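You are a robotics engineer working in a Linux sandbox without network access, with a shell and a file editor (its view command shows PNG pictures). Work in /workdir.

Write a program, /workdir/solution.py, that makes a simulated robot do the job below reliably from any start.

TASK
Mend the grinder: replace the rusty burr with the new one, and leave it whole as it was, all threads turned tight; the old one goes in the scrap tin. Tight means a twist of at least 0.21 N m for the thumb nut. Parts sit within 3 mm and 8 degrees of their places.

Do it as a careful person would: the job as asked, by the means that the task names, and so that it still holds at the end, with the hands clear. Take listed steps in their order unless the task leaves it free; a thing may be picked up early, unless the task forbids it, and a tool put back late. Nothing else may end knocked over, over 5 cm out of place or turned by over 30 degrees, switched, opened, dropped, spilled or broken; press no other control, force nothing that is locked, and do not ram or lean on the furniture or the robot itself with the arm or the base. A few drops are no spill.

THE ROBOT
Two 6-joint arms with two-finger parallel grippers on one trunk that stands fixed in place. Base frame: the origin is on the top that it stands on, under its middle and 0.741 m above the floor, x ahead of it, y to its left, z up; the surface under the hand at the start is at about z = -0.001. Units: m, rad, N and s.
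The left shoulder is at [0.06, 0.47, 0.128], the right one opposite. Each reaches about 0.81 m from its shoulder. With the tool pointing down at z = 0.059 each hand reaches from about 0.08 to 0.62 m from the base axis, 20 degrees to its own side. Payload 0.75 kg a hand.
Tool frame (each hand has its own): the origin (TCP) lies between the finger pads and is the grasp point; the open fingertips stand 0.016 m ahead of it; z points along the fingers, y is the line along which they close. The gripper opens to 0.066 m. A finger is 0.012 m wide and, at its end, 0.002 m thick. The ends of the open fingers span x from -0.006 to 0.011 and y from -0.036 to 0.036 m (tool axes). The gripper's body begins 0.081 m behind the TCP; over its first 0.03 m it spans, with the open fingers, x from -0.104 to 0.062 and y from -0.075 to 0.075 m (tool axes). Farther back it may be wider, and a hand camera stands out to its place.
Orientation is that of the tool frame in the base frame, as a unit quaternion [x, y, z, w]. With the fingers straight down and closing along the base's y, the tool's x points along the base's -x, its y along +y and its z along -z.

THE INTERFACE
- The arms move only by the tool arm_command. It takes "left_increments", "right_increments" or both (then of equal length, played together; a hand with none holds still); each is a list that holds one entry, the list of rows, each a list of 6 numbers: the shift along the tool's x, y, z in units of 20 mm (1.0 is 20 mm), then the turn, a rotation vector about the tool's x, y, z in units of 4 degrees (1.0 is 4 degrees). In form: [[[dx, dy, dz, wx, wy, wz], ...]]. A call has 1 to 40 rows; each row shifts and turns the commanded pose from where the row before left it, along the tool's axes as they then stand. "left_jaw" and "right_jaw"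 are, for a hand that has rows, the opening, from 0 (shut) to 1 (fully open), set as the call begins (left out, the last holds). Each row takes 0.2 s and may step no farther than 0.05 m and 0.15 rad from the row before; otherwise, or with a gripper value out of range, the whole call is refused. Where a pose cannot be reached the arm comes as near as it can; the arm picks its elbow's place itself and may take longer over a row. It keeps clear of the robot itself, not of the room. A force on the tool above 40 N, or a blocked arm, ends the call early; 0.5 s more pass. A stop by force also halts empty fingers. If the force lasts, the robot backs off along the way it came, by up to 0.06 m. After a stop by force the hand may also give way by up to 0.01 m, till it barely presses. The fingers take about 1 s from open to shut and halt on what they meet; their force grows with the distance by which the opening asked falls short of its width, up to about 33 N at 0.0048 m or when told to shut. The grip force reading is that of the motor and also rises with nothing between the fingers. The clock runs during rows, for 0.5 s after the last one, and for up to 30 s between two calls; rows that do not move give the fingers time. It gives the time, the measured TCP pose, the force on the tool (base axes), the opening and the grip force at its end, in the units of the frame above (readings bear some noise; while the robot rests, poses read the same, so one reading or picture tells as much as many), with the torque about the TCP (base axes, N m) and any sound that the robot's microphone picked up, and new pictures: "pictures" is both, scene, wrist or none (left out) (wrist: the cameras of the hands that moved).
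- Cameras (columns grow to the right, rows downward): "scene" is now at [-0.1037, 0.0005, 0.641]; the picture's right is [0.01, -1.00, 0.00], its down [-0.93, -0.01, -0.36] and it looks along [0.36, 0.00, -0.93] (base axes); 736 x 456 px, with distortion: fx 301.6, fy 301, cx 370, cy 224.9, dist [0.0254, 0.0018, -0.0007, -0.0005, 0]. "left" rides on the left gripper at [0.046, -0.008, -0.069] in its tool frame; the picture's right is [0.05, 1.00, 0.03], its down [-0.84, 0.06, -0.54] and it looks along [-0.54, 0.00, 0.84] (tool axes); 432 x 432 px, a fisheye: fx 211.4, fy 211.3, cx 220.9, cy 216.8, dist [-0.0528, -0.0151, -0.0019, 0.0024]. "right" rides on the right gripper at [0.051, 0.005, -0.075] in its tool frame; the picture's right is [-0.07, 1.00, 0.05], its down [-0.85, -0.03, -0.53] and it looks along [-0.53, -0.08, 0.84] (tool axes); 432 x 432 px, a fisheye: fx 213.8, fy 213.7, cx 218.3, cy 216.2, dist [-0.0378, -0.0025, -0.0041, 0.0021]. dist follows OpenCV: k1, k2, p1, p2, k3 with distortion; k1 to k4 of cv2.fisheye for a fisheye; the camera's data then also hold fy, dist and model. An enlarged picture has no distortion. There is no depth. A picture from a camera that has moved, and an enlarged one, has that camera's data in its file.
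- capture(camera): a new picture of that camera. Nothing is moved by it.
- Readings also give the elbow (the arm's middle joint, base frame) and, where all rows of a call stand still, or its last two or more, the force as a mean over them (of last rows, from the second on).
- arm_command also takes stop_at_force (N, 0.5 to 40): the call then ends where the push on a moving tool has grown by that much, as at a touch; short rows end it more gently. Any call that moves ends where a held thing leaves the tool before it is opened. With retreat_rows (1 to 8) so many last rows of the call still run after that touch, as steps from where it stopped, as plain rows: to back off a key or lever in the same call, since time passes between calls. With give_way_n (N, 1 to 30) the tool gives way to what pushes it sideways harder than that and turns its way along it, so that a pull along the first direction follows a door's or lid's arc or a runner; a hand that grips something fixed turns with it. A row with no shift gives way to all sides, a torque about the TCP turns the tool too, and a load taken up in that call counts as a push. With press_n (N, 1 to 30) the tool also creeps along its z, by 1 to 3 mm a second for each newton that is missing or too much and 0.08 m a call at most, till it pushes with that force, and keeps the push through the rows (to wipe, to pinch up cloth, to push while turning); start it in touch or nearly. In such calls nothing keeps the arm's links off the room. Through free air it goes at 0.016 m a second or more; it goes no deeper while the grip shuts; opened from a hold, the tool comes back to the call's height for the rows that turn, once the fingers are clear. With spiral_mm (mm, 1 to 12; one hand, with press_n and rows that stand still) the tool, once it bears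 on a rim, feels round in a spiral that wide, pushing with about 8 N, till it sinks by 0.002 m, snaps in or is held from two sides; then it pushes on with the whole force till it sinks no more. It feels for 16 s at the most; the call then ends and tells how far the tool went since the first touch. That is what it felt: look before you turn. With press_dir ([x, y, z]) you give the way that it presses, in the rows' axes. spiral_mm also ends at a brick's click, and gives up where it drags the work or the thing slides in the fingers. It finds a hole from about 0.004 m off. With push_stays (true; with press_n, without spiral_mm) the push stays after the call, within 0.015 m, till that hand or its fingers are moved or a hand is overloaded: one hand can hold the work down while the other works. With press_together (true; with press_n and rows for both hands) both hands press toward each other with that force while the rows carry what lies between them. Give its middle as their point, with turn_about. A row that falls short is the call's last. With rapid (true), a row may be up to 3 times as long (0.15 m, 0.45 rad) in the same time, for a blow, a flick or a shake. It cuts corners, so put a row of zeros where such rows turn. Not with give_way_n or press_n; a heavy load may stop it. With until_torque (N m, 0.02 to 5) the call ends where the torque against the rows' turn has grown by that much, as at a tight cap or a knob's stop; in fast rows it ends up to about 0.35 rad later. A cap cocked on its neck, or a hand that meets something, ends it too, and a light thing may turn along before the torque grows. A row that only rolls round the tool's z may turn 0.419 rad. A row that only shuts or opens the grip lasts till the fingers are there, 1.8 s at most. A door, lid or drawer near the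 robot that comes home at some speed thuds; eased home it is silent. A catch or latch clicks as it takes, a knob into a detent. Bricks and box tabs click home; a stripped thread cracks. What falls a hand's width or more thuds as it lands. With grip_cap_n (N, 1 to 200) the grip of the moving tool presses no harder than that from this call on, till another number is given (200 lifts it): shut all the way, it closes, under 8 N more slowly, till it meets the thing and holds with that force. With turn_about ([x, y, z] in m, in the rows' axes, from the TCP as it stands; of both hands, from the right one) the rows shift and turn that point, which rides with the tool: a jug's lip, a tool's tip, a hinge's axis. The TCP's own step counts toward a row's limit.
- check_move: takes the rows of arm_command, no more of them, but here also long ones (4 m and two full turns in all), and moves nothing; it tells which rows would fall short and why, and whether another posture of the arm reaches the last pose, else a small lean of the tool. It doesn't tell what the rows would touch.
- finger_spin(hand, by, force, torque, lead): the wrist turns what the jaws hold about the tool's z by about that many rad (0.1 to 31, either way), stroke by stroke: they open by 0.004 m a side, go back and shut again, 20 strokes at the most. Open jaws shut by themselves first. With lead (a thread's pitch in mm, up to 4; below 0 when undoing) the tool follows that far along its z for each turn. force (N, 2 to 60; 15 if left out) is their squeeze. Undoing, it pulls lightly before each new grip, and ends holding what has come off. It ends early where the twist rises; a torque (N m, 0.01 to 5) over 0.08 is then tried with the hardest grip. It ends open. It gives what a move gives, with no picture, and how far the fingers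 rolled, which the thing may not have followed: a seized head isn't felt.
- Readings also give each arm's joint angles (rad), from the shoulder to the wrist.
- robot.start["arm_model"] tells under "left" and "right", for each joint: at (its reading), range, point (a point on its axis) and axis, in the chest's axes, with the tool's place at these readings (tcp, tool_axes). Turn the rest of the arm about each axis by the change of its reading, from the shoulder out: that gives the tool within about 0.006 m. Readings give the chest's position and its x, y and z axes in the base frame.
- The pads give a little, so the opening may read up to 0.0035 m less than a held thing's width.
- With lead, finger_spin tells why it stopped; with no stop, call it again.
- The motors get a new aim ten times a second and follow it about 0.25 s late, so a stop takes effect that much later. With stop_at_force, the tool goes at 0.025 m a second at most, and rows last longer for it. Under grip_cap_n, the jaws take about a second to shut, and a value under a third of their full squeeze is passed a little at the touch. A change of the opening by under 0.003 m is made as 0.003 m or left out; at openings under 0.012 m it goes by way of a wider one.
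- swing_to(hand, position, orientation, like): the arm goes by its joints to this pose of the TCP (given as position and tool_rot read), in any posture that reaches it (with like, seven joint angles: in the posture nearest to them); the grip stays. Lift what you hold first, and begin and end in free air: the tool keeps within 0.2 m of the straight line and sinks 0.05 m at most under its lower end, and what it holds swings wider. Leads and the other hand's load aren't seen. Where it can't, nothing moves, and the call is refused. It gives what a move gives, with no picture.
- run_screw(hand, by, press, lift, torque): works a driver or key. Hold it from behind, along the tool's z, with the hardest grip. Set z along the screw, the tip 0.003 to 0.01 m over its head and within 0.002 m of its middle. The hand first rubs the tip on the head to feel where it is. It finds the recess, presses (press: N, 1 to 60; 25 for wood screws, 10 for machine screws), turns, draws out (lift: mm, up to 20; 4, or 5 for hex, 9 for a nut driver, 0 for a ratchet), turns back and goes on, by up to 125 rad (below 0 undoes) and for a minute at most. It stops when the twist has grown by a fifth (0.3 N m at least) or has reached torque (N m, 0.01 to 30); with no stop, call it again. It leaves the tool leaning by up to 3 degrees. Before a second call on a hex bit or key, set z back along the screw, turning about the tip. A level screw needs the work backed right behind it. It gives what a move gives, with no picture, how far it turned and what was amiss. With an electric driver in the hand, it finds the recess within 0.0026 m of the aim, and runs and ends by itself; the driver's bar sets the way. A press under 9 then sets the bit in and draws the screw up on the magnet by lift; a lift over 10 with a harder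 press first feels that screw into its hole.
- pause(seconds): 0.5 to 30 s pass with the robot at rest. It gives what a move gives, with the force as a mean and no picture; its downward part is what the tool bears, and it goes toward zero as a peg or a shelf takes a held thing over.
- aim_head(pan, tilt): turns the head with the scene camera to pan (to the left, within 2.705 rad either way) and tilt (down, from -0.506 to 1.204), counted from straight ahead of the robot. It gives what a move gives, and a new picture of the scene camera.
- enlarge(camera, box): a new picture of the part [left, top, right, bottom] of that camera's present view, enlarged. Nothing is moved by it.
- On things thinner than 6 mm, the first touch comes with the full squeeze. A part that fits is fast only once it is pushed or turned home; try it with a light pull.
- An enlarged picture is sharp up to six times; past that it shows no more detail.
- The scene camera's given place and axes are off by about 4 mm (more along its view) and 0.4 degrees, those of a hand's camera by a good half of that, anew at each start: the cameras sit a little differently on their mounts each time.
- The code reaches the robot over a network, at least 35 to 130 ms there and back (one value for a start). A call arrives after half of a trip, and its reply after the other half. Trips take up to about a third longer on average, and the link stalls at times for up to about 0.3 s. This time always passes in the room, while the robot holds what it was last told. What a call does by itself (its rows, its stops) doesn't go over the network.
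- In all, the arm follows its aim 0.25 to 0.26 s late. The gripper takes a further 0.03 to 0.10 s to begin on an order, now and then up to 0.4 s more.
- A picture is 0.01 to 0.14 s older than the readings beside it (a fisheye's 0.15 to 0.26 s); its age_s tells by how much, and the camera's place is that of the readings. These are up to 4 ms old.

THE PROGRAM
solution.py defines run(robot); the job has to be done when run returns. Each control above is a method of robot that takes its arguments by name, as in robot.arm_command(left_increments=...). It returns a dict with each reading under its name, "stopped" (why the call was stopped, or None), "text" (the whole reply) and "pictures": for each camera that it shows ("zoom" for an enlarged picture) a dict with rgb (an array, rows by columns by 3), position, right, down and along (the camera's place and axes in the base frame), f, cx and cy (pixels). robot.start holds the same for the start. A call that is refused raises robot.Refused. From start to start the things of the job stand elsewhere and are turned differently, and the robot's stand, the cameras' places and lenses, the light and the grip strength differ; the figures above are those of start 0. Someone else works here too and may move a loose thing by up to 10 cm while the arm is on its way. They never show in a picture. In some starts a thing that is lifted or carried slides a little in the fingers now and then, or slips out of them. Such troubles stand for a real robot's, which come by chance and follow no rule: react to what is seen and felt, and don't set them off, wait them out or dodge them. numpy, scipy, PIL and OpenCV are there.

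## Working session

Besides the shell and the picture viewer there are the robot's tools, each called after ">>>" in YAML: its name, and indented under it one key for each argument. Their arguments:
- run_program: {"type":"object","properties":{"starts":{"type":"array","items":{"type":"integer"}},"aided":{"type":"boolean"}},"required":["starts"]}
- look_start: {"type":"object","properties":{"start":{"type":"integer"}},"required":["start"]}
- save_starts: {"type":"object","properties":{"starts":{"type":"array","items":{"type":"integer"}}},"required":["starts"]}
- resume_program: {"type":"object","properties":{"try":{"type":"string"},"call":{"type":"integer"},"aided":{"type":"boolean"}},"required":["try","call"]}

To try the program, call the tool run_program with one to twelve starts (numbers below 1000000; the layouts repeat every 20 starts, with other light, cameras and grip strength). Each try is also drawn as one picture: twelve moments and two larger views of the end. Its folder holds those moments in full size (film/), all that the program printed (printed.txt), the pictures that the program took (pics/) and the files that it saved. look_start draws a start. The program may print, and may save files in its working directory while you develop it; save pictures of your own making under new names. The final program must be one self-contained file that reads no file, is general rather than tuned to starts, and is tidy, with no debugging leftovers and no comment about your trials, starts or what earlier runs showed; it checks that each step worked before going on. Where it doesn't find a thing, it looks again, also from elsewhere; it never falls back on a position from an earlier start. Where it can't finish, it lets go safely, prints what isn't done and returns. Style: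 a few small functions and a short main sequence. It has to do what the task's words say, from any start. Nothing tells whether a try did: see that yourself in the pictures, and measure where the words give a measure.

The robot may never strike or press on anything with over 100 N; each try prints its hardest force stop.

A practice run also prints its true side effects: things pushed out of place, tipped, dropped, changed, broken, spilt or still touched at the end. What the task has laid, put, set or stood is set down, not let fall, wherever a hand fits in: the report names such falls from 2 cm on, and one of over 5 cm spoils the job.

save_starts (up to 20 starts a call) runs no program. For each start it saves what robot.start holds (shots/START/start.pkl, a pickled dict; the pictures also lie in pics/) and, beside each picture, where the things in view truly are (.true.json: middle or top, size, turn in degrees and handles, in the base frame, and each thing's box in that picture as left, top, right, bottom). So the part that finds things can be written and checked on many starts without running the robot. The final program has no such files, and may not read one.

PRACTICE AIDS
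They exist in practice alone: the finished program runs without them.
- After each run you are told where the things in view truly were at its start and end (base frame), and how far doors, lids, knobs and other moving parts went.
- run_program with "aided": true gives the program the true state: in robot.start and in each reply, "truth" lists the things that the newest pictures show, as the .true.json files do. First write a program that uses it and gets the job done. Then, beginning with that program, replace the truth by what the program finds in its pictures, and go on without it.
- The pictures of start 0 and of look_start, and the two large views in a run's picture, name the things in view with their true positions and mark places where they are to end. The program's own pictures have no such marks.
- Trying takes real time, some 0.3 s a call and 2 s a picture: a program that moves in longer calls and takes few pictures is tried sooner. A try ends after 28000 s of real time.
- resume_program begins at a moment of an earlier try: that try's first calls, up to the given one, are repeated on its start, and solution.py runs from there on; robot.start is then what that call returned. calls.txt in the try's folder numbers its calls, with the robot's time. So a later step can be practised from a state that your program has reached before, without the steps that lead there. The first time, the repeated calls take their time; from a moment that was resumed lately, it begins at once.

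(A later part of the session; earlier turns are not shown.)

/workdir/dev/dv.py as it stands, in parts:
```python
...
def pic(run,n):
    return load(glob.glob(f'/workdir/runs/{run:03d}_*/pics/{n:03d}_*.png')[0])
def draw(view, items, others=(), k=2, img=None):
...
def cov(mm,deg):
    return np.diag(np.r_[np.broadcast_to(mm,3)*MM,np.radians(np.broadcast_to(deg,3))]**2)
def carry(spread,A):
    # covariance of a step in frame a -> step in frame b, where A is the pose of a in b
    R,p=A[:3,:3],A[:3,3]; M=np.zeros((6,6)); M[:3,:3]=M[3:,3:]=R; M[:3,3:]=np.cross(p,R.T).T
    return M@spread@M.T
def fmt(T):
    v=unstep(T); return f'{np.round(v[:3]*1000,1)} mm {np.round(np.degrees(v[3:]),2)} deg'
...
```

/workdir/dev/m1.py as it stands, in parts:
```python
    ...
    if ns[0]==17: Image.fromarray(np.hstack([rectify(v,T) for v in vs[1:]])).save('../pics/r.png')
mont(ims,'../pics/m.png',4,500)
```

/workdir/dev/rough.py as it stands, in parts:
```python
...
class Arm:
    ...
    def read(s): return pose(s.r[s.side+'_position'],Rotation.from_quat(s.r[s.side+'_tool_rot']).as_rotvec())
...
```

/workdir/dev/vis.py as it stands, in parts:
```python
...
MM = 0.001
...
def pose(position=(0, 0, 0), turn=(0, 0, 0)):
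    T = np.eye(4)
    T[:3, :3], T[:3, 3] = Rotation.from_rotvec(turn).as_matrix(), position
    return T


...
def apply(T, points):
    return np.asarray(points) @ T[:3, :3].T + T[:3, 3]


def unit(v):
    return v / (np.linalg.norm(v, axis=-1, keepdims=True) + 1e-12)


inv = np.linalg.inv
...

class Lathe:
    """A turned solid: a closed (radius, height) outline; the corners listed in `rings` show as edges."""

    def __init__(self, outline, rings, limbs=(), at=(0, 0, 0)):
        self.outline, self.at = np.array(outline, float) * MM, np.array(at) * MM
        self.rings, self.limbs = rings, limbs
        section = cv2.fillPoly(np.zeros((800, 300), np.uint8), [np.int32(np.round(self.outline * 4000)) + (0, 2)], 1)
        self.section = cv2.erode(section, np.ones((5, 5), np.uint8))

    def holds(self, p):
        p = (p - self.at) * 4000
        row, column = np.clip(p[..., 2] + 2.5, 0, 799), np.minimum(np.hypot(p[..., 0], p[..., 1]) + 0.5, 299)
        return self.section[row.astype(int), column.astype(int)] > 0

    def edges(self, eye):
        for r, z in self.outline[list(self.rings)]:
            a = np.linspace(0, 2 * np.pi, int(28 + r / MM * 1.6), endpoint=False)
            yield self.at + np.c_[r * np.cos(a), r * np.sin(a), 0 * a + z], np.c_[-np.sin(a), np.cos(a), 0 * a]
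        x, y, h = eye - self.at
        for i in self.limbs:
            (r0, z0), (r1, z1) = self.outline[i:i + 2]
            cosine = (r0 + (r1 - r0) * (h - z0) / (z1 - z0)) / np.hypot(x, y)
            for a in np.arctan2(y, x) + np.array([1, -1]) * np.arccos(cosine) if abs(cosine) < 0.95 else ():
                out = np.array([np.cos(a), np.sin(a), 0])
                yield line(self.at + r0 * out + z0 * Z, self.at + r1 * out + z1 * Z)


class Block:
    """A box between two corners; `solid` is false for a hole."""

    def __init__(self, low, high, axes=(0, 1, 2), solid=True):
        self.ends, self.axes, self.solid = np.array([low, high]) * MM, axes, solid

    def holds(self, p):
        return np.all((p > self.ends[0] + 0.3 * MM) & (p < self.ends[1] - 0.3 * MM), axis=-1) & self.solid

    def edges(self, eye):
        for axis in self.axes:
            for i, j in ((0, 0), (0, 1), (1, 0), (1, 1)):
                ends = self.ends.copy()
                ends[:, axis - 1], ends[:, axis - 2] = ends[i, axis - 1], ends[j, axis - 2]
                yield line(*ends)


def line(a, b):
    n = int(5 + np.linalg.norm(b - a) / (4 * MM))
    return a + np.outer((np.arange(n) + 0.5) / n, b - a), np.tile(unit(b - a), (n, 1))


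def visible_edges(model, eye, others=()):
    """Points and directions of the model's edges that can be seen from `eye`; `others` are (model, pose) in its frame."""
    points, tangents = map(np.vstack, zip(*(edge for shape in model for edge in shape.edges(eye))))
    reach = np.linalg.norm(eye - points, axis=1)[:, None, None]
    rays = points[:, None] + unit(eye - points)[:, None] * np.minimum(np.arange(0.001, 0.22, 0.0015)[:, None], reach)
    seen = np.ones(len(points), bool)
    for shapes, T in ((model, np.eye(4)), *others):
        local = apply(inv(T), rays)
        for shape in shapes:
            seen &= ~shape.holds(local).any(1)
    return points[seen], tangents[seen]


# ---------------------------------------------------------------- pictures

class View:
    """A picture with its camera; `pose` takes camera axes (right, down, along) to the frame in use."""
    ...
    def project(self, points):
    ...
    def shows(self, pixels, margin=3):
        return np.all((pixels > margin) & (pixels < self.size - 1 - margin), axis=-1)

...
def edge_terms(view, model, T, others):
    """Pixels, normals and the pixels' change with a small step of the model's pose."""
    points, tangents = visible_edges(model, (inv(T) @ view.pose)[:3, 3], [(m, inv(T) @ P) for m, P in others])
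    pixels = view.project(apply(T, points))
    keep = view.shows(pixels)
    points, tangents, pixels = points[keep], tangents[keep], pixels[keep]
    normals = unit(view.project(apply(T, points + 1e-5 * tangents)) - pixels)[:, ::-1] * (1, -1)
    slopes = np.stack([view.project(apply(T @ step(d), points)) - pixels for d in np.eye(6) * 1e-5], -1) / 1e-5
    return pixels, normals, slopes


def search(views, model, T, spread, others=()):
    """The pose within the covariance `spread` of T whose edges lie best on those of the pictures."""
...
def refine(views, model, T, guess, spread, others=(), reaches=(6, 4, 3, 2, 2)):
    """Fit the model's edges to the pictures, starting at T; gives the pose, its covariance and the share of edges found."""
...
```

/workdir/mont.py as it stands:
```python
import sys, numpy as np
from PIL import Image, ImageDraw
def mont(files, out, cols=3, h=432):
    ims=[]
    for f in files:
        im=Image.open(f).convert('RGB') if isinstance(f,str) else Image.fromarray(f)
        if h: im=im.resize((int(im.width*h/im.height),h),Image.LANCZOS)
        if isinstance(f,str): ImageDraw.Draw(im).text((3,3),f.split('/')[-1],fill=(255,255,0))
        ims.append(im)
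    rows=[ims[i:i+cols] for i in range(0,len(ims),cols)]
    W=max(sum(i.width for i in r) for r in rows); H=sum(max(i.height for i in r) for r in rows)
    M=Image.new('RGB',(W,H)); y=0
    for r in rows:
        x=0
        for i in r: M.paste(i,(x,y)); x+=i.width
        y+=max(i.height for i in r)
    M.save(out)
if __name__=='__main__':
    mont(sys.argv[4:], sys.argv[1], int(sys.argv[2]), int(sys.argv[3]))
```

View /workdir/pics/m.png

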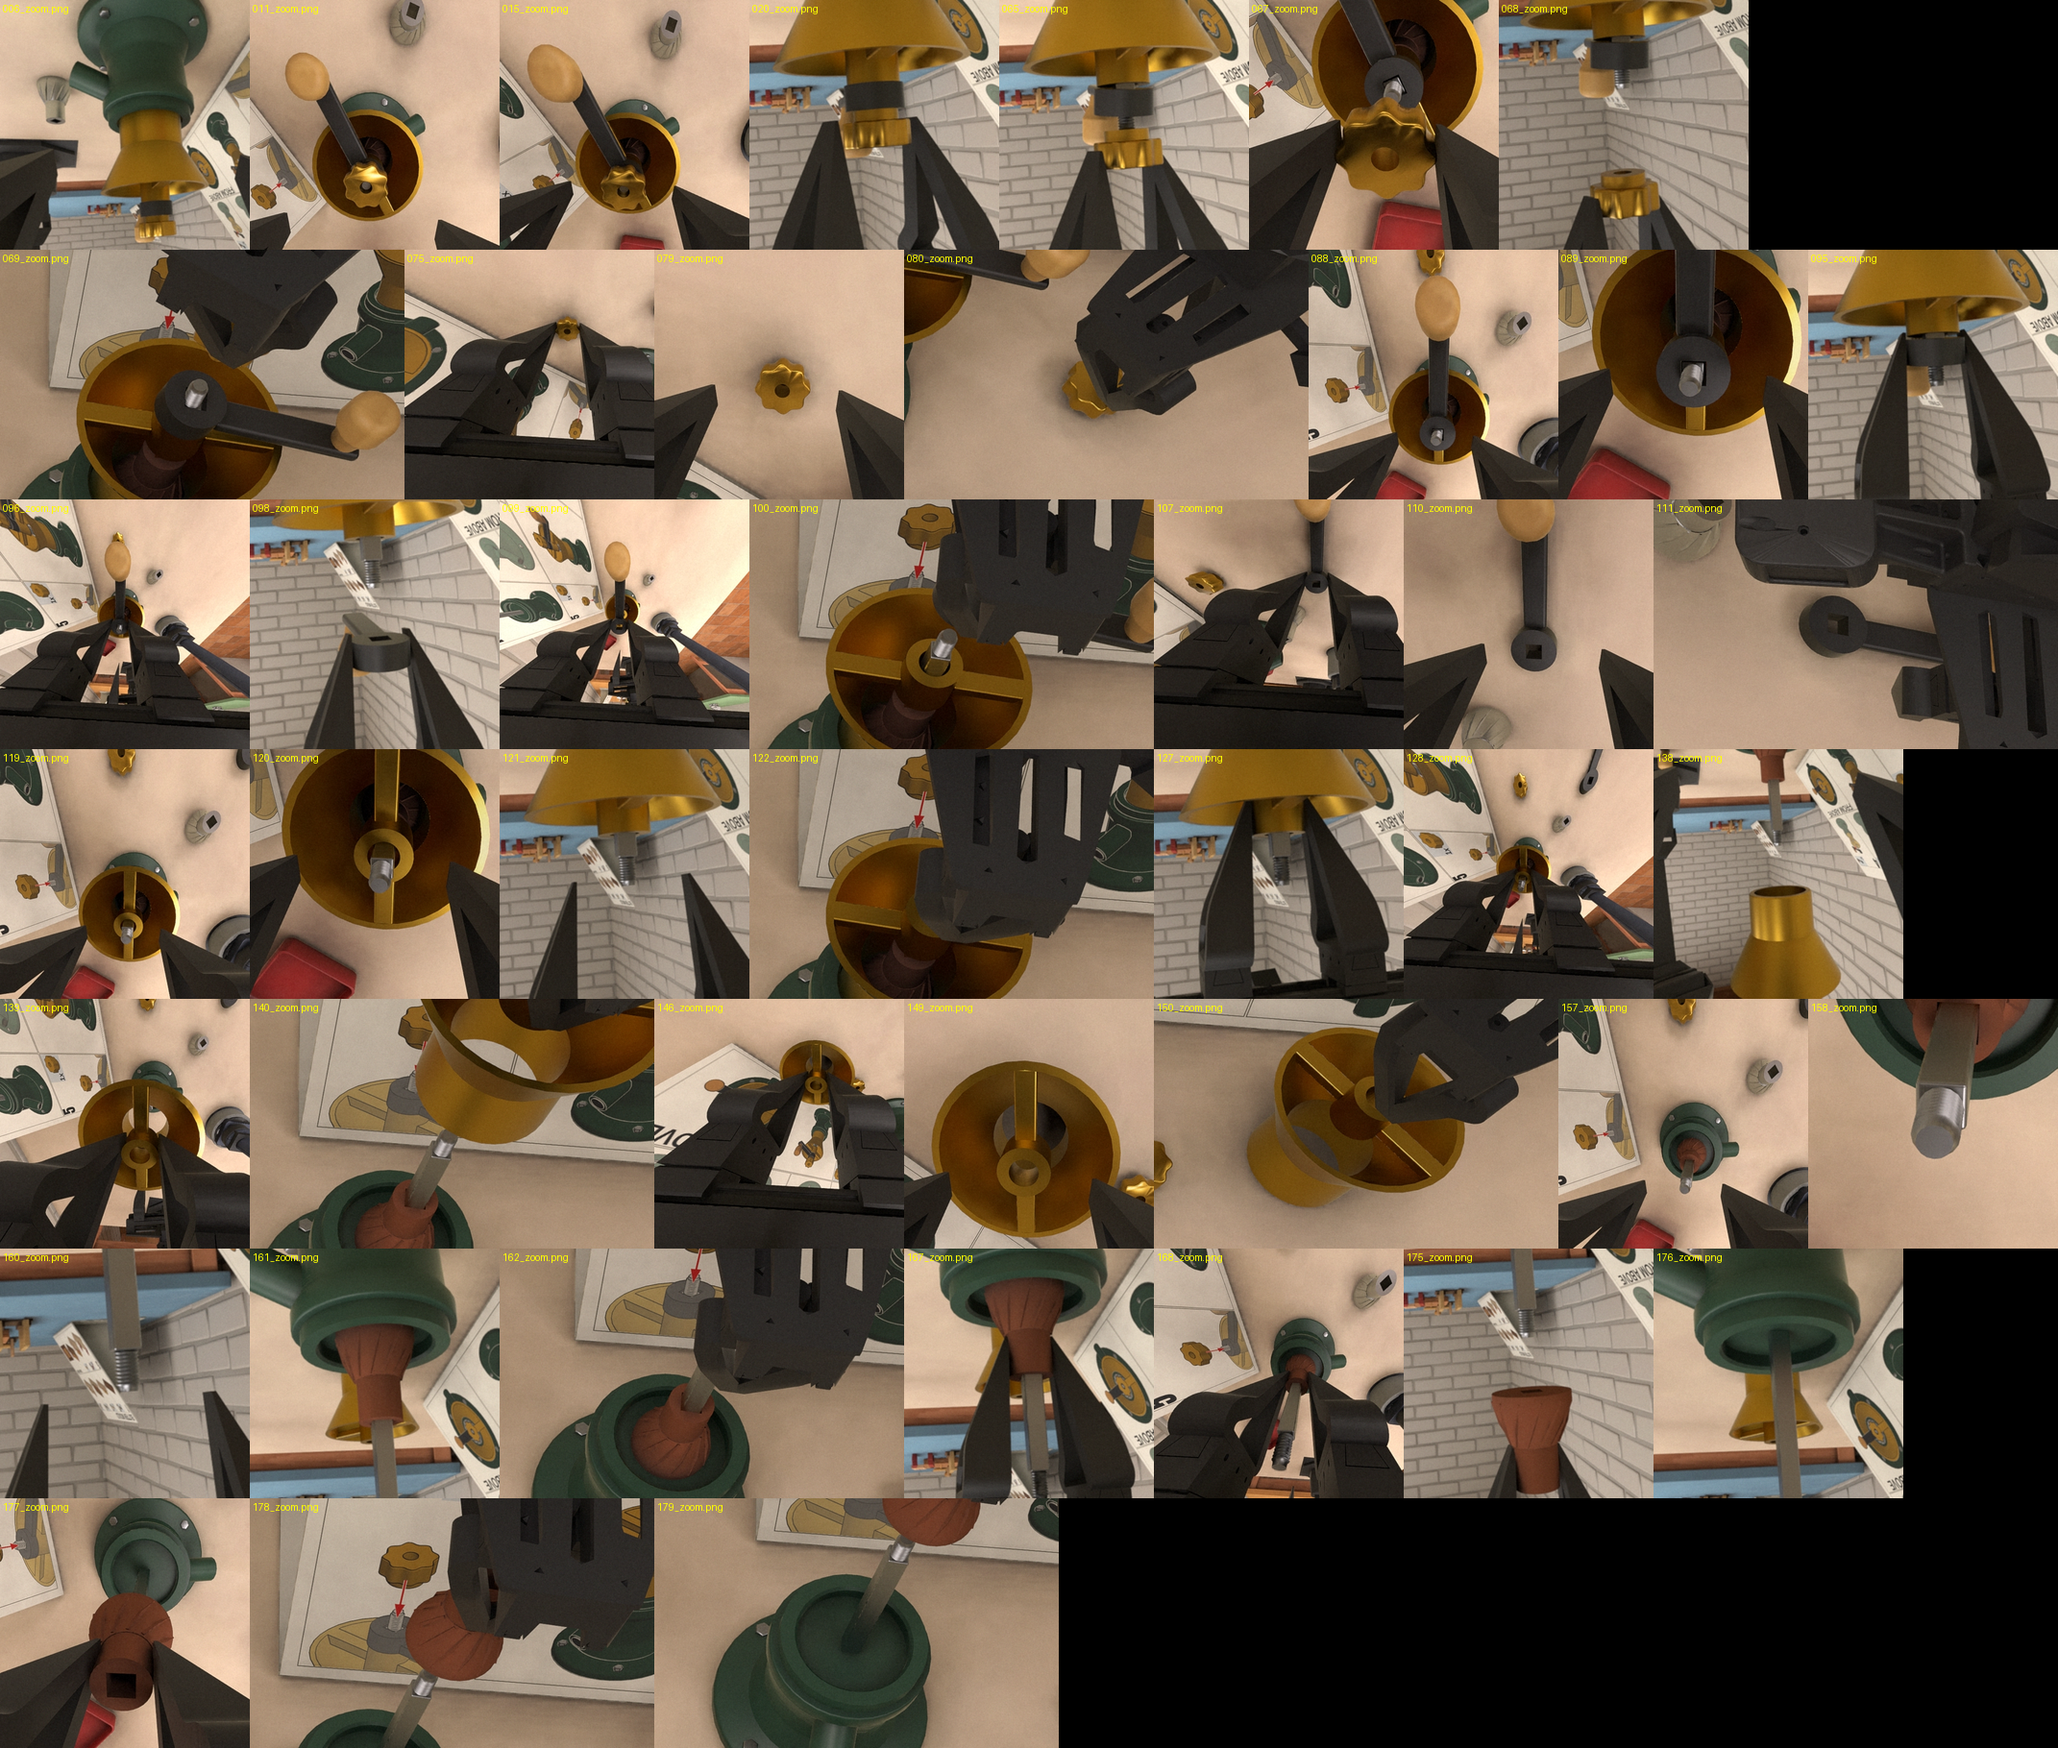

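```bash
cd /workdir; python3 mont.py pics/m.png 4 480 $(for n in 160 158 089 110 079 067 175 177 120 149 068 098; do ls runs/008*/pics/${n}_zoom.png; done)
```

```text
(no output)
```

View /workdir/pics/m.png

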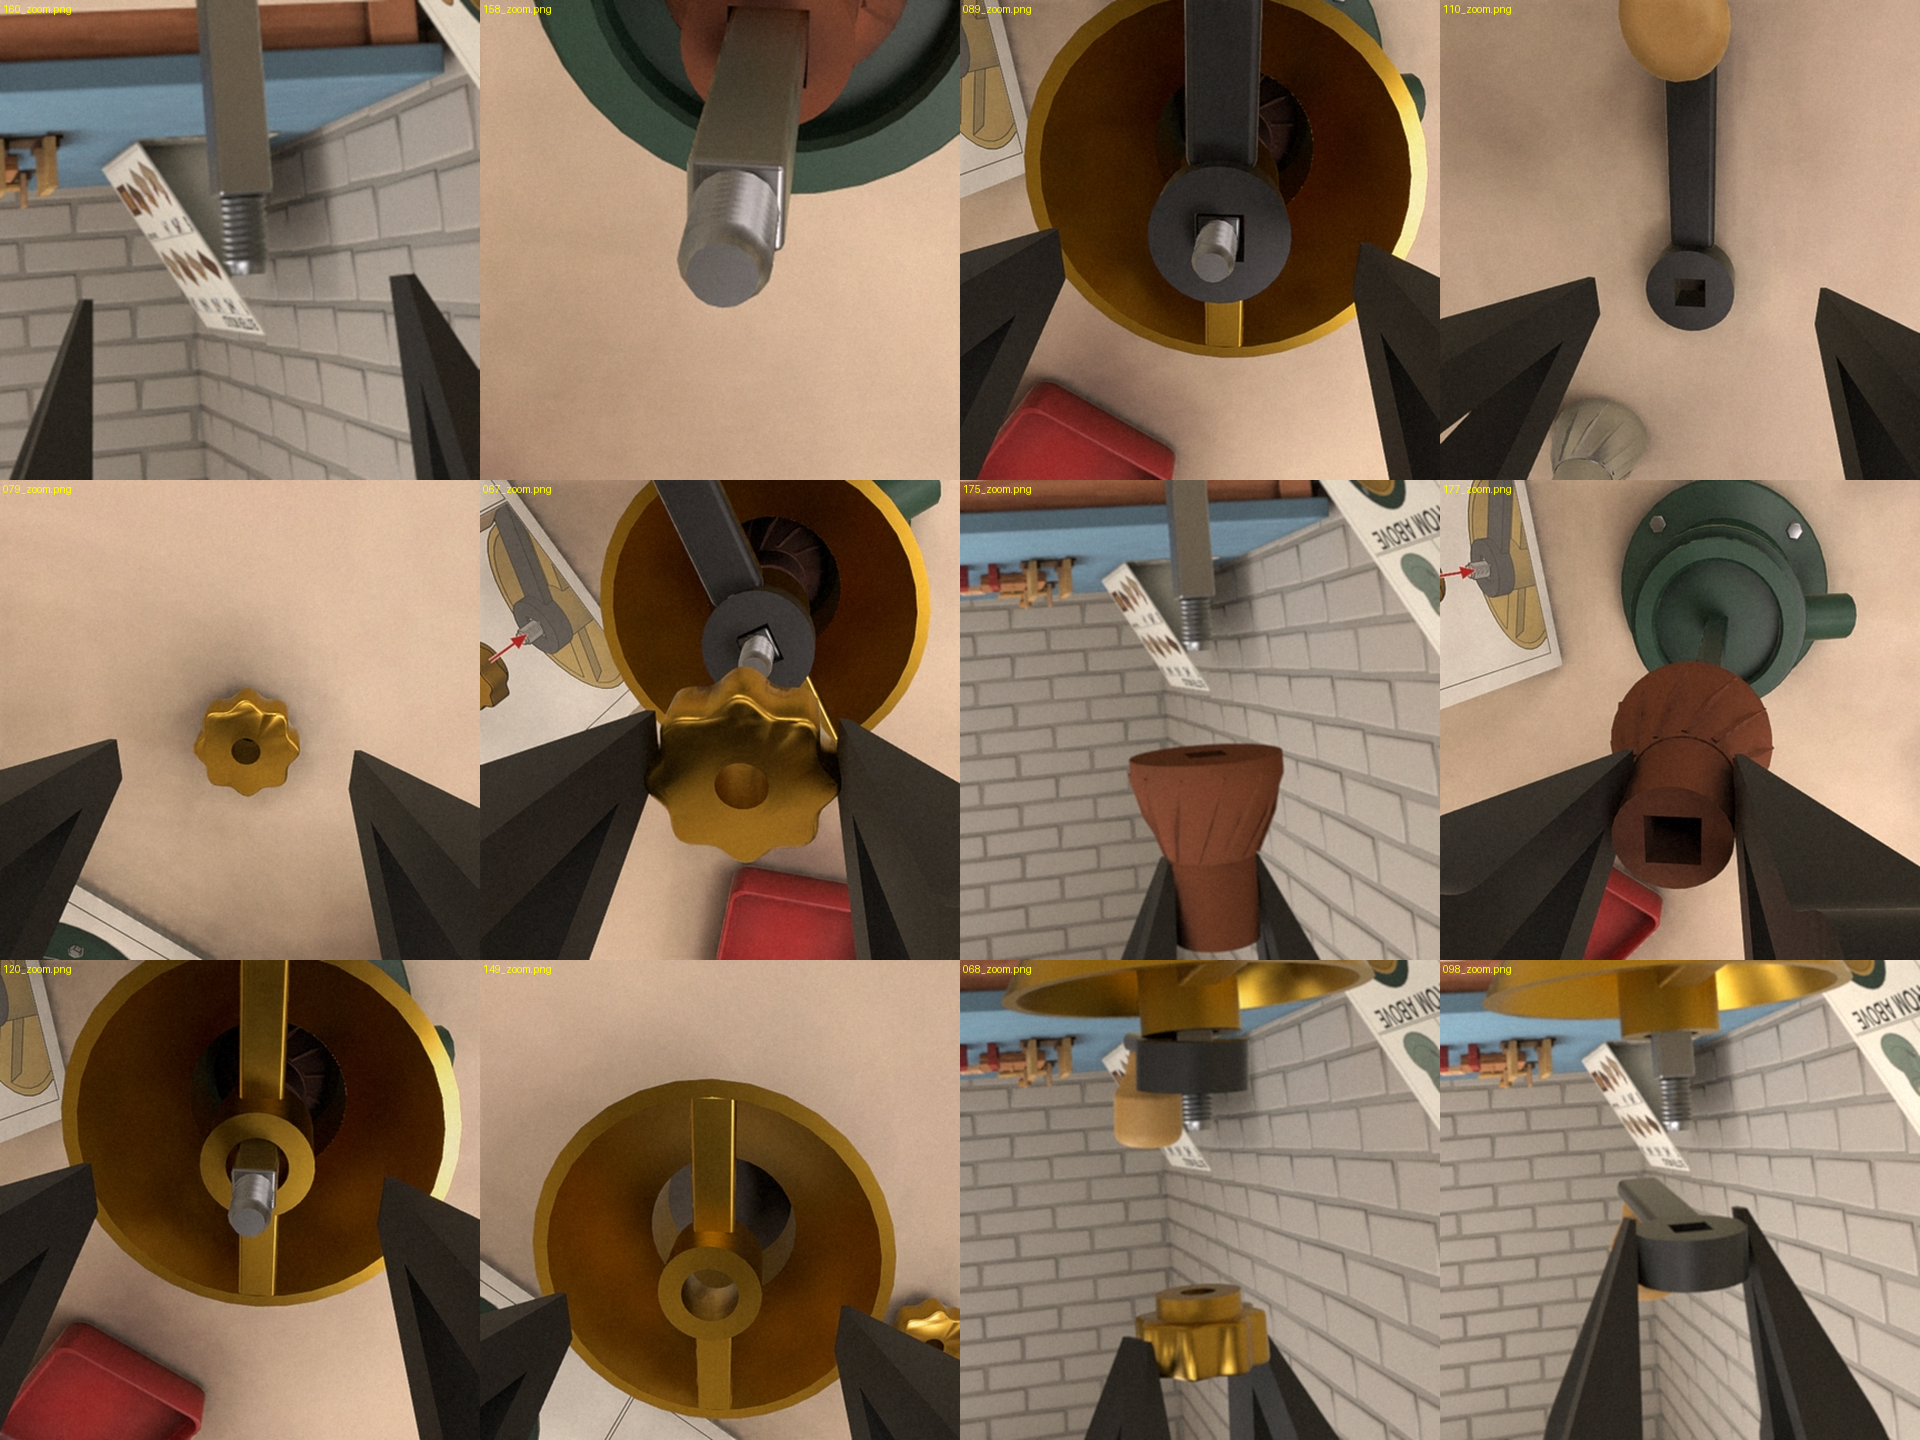

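```bash
cd /workdir/dev; python3 - <<'EOF'
s=open('vis.py').read()
a=s.index('class Lathe'); b=s.index('class Block')
s=s[:a]+'''class Lathe:
    """A turned solid with a closed (radius, height) outline. The corners in `rings` show as circles, the sides in
    `limbs` as silhouettes; `lobes` makes its outermost radius wave eight times round."""

    def __init__(self, outline, rings, limbs=(), at=(0, 0, 0), turn=(0, 0, 0), lobes=0):
        self.outline, self.pose = np.array(outline, float) * MM, pose(np.array(at) * MM, np.radians(turn))
        self.rings, self.limbs, self.lobes = rings, limbs, lobes * MM
        corners = np.minimum(self.outline, (self.outline[:, 0].max() - self.lobes, 1))
        section = cv2.fillPoly(np.zeros((800, 300), np.uint8), [np.int32(np.round(corners * 4000)) + (0, 2)], 1)
        self.section = cv2.erode(section, np.ones((5, 5), np.uint8))

    def holds(self, points):
        p = apply(inv(self.pose), points) * 4000
        row, column = np.clip(p[..., 2] + 2.5, 0, 799), np.minimum(np.hypot(p[..., 0], p[..., 1]) + 0.5, 299)
        return self.section[row.astype(int), column.astype(int)] > 0

    def edges(self, eye):
        for r, z in self.outline[list(self.rings)]:
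            a = np.linspace(0, 2 * np.pi, 64 if self.lobes else int(24 + r / MM * 1.6), endpoint=False) + [[0], [1e-3]]
            r = r + self.lobes * np.cos(8 * a) * (r == self.outline[:, 0].max())
            points, ahead = apply(self.pose, np.stack([r * np.cos(a), r * np.sin(a), 0 * a + z], -1))
            yield points, unit(ahead - points)
        x, y, h = apply(inv(self.pose), eye)
        for i in self.limbs:
            (r0, z0), (r1, z1) = self.outline[i:i + 2]
            cosine = (r0 + (r1 - r0) * (h - z0) / (z1 - z0)) / np.hypot(x, y)
            for a in np.arctan2(y, x) + np.array([1, -1]) * np.arccos(cosine) if abs(cosine) < 0.95 else ():
                out = np.array([np.cos(a), np.sin(a), 0])
                yield line(*apply(self.pose, [r0 * out + z0 * Z, r1 * out + z1 * Z]))


'''+s[b:]
a=s.index('def visible_edges'); b=s.index('# ---------------------------------------------------------------- pictures')
s=s[:a]+'''def all_edges(model, eye):
    return [np.vstack(column) for column in zip(*(edge for shape in model for edge in shape.edges(eye)))]


def in_sight(points, eye, bodies):
    """Which of the points no (model, pose) hides from `eye`."""
    reach = np.linalg.norm(eye - points, axis=1)[:, None, None]
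    rays = points[:, None] + unit(eye - points)[:, None] * np.minimum(np.arange(0.001, 0.2, 0.0015)[:, None], reach)
    seen = np.ones(len(points), bool)
    for model, T in bodies:
        for shape in model:
            seen[seen] = ~shape.holds(apply(inv(T), rays[seen])).any(1)
    return seen


'''+s[b:]
s=s.replace('''    points, tangents = visible_edges(model, (inv(T) @ view.pose)[:3, 3], [(m, inv(T) @ P) for m, P in others])
    pixels = view.project(apply(T, points))
    keep = view.shows(pixels)
''','''    points, tangents = all_edges(model, (inv(T) @ view.pose)[:3, 3])
    pixels = view.project(apply(T, points))
    keep = view.shows(pixels)
    keep[keep] = in_sight(apply(T, points[keep]), view.pose[:3, 3], [(model, T), *others])
''')
open('vis.py','w').write(s)
EOF
cat > ba.py <<'EOF'
from dv import *
P0=dict(fR=57,fH=7,c1=40,c2=34,z2=28,c3=36,z3=60,sR=40,sZ0=66,sZ=74,rR=36,rZ=83,ri=29,bo=34.3,bz=10,br=3.3,sh=4,shZ=164,st=3.5,stT=2.7,top=176,
 spY=30,spZ=52,spA=27,spR=10,spL=40,
 hc=26.5,hci=23.5,hz=32,hR=45.85,hRi=42.5,hZ=67,hub=12,hubi=6.5,hubZ=78,cw=4.6,cz=66,
 kR=13.7,kH=11,kw=7,kz0=0,kz1=6,kL=77,kh=4.7,kx=70,kr=11,kr0=6,kza=16,kzb=22,kzc=33,kzd=36,
 nR=14.4,nA=1.1,nH=17,nz=4,nh=3.8,nc=10,
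 bR=18.5,bZ=4,bc=11,bcZ=26,bn=10,bH=44,bh=4.7)
def build(p):
    g=type('o',(),p)
    def hole(h,z): return Block((-h,-h,z),(h,h,z),[0,1],False)
    return dict(
    base=[Lathe([(0,0),(g.fR,0),(g.fR,g.fH),(g.c1,8),(g.c2,g.z2),(g.c3,g.z3),(g.sR,g.sZ0),(g.sR,g.sZ),(g.rR,75),(g.rR,g.rZ),(g.ri,g.rZ),(g.ri,75),(0,75)],[1,2,7,9,10],[3,4,6,8])]
      +[Lathe([(0,7),(g.br,7),(g.br,g.bz),(0,g.bz)],[2],at=(g.bo*a,g.bo*b,0)) for a in (1,-1) for b in (1,-1)]
      +[Lathe([(0,0),(g.spR,0),(g.spR,g.spL),(0,g.spL)],[2],[1],at=(0,-g.spY,g.spZ),turn=(90+g.spA,0,0)),
        Block((-g.sh,-g.sh,75),(g.sh,g.sh,g.shZ)),Lathe([(0,g.shZ),(g.st,g.shZ),(g.st,g.top-1.5),(g.stT,g.top),(0,g.top)],[3],[1])],
    hopper=[Lathe([(g.hci,0),(g.hc,0),(g.hc,g.hz),(g.hR,g.hZ),(g.hRi,g.hZ),(g.hci,g.hz)],[1,3,4,5],[1,2]),Lathe([(g.hubi,54),(g.hub,54),(g.hub,g.hubZ),(g.hubi,g.hubZ)],[2,3],[1]),
        Block((12,-g.cw,g.cz-5),(42,g.cw,g.cz),[],True),Block((-42,-g.cw,g.cz-5),(-12,g.cw,g.cz),[],True),Block((-42,-g.cw,g.cz),(42,g.cw,g.cz),[0],False)],
    crank=[Lathe([(5,0),(g.kR,0),(g.kR,g.kH),(5,g.kH)],[1,2],[1]),hole(g.kh,g.kH),Block((13,-g.kw,g.kz0),(g.kL,g.kw,g.kz1),[0]),
        Lathe([(0,6),(g.kr0,6),(g.kr0,g.kza),(g.kr,g.kzb),(g.kr,g.kzc),(g.kr-3,g.kzd),(0,g.kzd)],[3,4],[1,3],at=(g.kx,0,0))],
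    nut=[Lathe([(g.nh,0),(g.nc,0),(g.nc,g.nz),(g.nR,g.nz),(g.nR,g.nH),(g.nh,g.nH)],[1,3,4,5],[1],lobes=g.nA)],
    burr=[Lathe([(5,0),(g.bR,0),(g.bR,g.bZ),(g.bc,g.bcZ),(g.bn,g.bcZ),(g.bn,g.bH),(5,g.bH)],[1,4,5],[1,2,4]),hole(g.bh,g.bH)])
yaw=lambda d:np.radians(d)*Z
G=pose([0.216,-0.067,0],yaw(-84))
SEAT=dict(base=0,hopper=75,crank=153,nut=164.3,burr=75)
def group(M,names,z=None):
    return [(n,pose(Z*MM*(SEAT[n]-SEAT[names[0]]))) for n in names]
class Moved:
    def __init__(s,shape,T): s.shape,s.T=shape,T
    def holds(s,p): return s.shape.holds(apply(inv(s.T),p))
    def edges(s,eye):
        for p,t in s.shape.edges(apply(inv(s.T),eye)): yield apply(s.T,p),t@s.T[:3,:3].T
def model(M,names):
    return [Moved(sh,T) for n,T in group(M,names) for sh in M[n]]
ALL=['base','hopper','crank','nut']
def at(p,y,tilt=0): return pose(p,yaw(y))@pose(turn=np.radians(tilt)*Y)
shots=[(5,[1,2],ALL,G),(5,[6,7,8],ALL,G),(5,[12,13,14],ALL,G),(5,[17,18,19],ALL,G),(4,[47],ALL,G),(4,[50],ALL,G),(4,[53],ALL,G),(8,[6],ALL,G),(8,[11],ALL,G),(8,[15],ALL,G),
 (2,[1],ALL,at([0.181,0.019,-0.001],-87)),
 (8,[119,120],['base','hopper'],G),(8,[157,158],['base','burr'],G),(8,[161,160],['base','burr'],G),(8,[176,175],['base'],G),(8,[177],['base'],G),(8,[179,178],['base'],G),(8,[162],['base','burr'],G),
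 (8,[149],['hopper'],at([0.282,-0.306,0],-129)),(8,[150],['hopper'],at([0.282,-0.306,0],-129)),(8,[138],['hopper'],at([0.216,-0.071,0.215],-83)),(8,[139],['hopper'],at([0.216,-0.071,0.215],-83)),
 (8,[110],['crank'],at([0.102,-0.2436,0],-85)),(8,[88,89],['crank'],at([0.216,-0.067,0.155],-84,8)),(8,[69],['crank'],at([0.216,-0.067,0.155],-84,8)),(8,[98],['crank'],at([0.217,-0.067,0.202],-84,7)),
 (8,[79],['nut'],at([0.251,-0.219,0],97)),(8,[177],['burr'],at([0.216,-0.07,0.202],-84)),(8,[175],['burr'],at([0.216,-0.07,0.202],-84)),(5,[3],['burr'],at([0.135,-0.167,0],141)),(8,[15],['burr'],at([0.135,-0.167,0],141))]
if __name__=='__main__':
    M=build(P0); data=[]
    for run,ns,names,T0 in shots:
        vs=[View(pic(run,n)) for n in ns]; scene=vs[0].size[0]>500
        S=carry(cov(4,.4) if scene else cov(4,2),inv(T0)@vs[0].pose)+(cov(1,1.5) if scene else cov(4,2)) ; m=model(M,names)
        T=search(vs[:1],m,T0,S); T,C,q=refine(vs,m,T,T0,S)
        data.append([vs,names,T,T0,S]); print(run,ns,names,round(q,2),fmt(inv(T0)@T))
    pickle.dump((P0,data),open('ba.pkl','wb'))
    mont([draw(d[0][0],[(model(M,d[1]),d[2])]) for d in data],'../pics/m.png',7,270)
EOF
time python3 ba.py
```

```text
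5 [1, 2] ['base', 'hopper', 'crank', 'nut'] 0.65 [  0.6  -1.3 -14.5] mm [-0.93  0.18 -0.35] deg
5 [6, 7, 8] ['base', 'hopper', 'crank', 'nut'] 0.77 [ 2.9 -7.7 -0.5] mm [-4.  -0.9  3.2] deg
5 [12, 13, 14] ['base', 'hopper', 'crank', 'nut'] 0.74 [-3.9  7.3 -0.4] mm [-4.38 -1.5   4.03] deg
5 [17, 18, 19] ['base', 'hopper', 'crank', 'nut'] 0.77 [-7.  19.2 -0.6] mm [-3.72 -1.88  5.67] deg
4 [47] ['base', 'hopper', 'crank', 'nut'] 0.76 [ 3.5 12.  -2.9] mm [ 2.27 -1.46  0.23] deg
4 [50] ['base', 'hopper', 'crank', 'nut'] 0.75 [ 3.1 10.1 -2.7] mm [ 2.35 -1.52  0.59] deg
4 [53] ['base', 'hopper', 'crank', 'nut'] 0.62 [ 0.4 12.6 -2.5] mm [ 3.21 -0.74  0.4 ] deg
8 [6] ['base', 'hopper', 'crank', 'nut'] 0.75 [-2.2  5.6 -0.4] mm [-4.61 -1.46  3.54] deg
8 [11] ['base', 'hopper', 'crank', 'nut'] 0.77 [ 3.6 12.1 -3. ] mm [ 2.27 -1.46  0.49] deg
8 [15] ['base', 'hopper', 'crank', 'nut'] 0.76 [ 3.2  9.7 -2.8] mm [ 2.24 -1.57  0.23] deg
2 [1] ['base', 'hopper', 'crank', 'nut'] 0.71 [0.3 6.5 5.5] mm [ 0.45 -0.17 -0.85] deg
8 [119, 120] ['base', 'hopper'] 0.71 [ 2.5  9.8 -2.2] mm [ 2.57 -1.56  1.34] deg
8 [157, 158] ['base', 'burr'] 0.79 [ 2.6 10.2 -2. ] mm [ 2.33 -1.28  0.54] deg
8 [161, 160] ['base', 'burr'] 0.68 [-0.4  6.8 -1.3] mm [-4.15 -1.62  0.86] deg
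8 [176, 175] ['base'] 0.75 [-0.2  6.8 -1.3] mm [-4.14 -1.75  1.04] deg
8 [177] ['base'] 0.64 [ 3.2 11.9 -3.2] mm [ 2.35 -1.81 -0.19] deg
8 [179, 178] ['base'] 0.71 [  1.2  -1.6 -15.1] mm [-1.07 -0.13  0.95] deg
8 [162] ['base', 'burr'] 0.55 [  0.1  -2.9 -11.8] mm [-0.6  -0.   -0.63] deg
8 [149] ['hopper'] 0.72 [ 0.   7.4 -0.1] mm [ 2.48 -0.51  2.41] deg
8 [150] ['hopper'] 0.68 [  1.   -0.7 -13.6] mm [-0.76 -0.57  0.25] deg
8 [138] ['hopper'] 0.85 [-9.3 22.3 -0.5] mm [-3.52 -1.72  3.62] deg
8 [139] ['hopper'] 0.76 [-3.6  4.3 -2.3] mm [3.02 0.79 0.53] deg
8 [110] ['crank'] 0.85 [-0.8  5.2 -0.6] mm [ 3.88 -0.7   2.68] deg
8 [88, 89] ['crank'] 0.79 [-1.8  2.9 -2.4] mm [3.34 2.93 2.47] deg
8 [69] ['crank'] 0.65 [-2.2 -6.9 -2.6] mm [ 1.05 -0.04  1.02] deg
8 [98] ['crank'] 0.58 [-7.7 21.9 -3.4] mm [-4.16 -2.57  3.02] deg
8 [79] ['nut'] 0.75 [-1.2 -3.5 -0.5] mm [-2.13  1.9   2.24] deg
8 [177] ['burr'] 0.88 [-1.6  3.5  0. ] mm [2.96 1.18 1.34] deg
8 [175] ['burr'] 0.81 [-9.9 22.3 -0.9] mm [-3.98 -0.45  3.75] deg
5 [3] ['burr'] 0.75 [6.8 1.2 0. ] mm [ 0.47 -0.91 -0.04] deg
8 [15] ['burr'] 0.82 [-13.9 -10.1   3.5] mm [-2.52  4.15  0.99] deg
real	0m31.702s
user	0m30.499s
sys	0m1.151s
```

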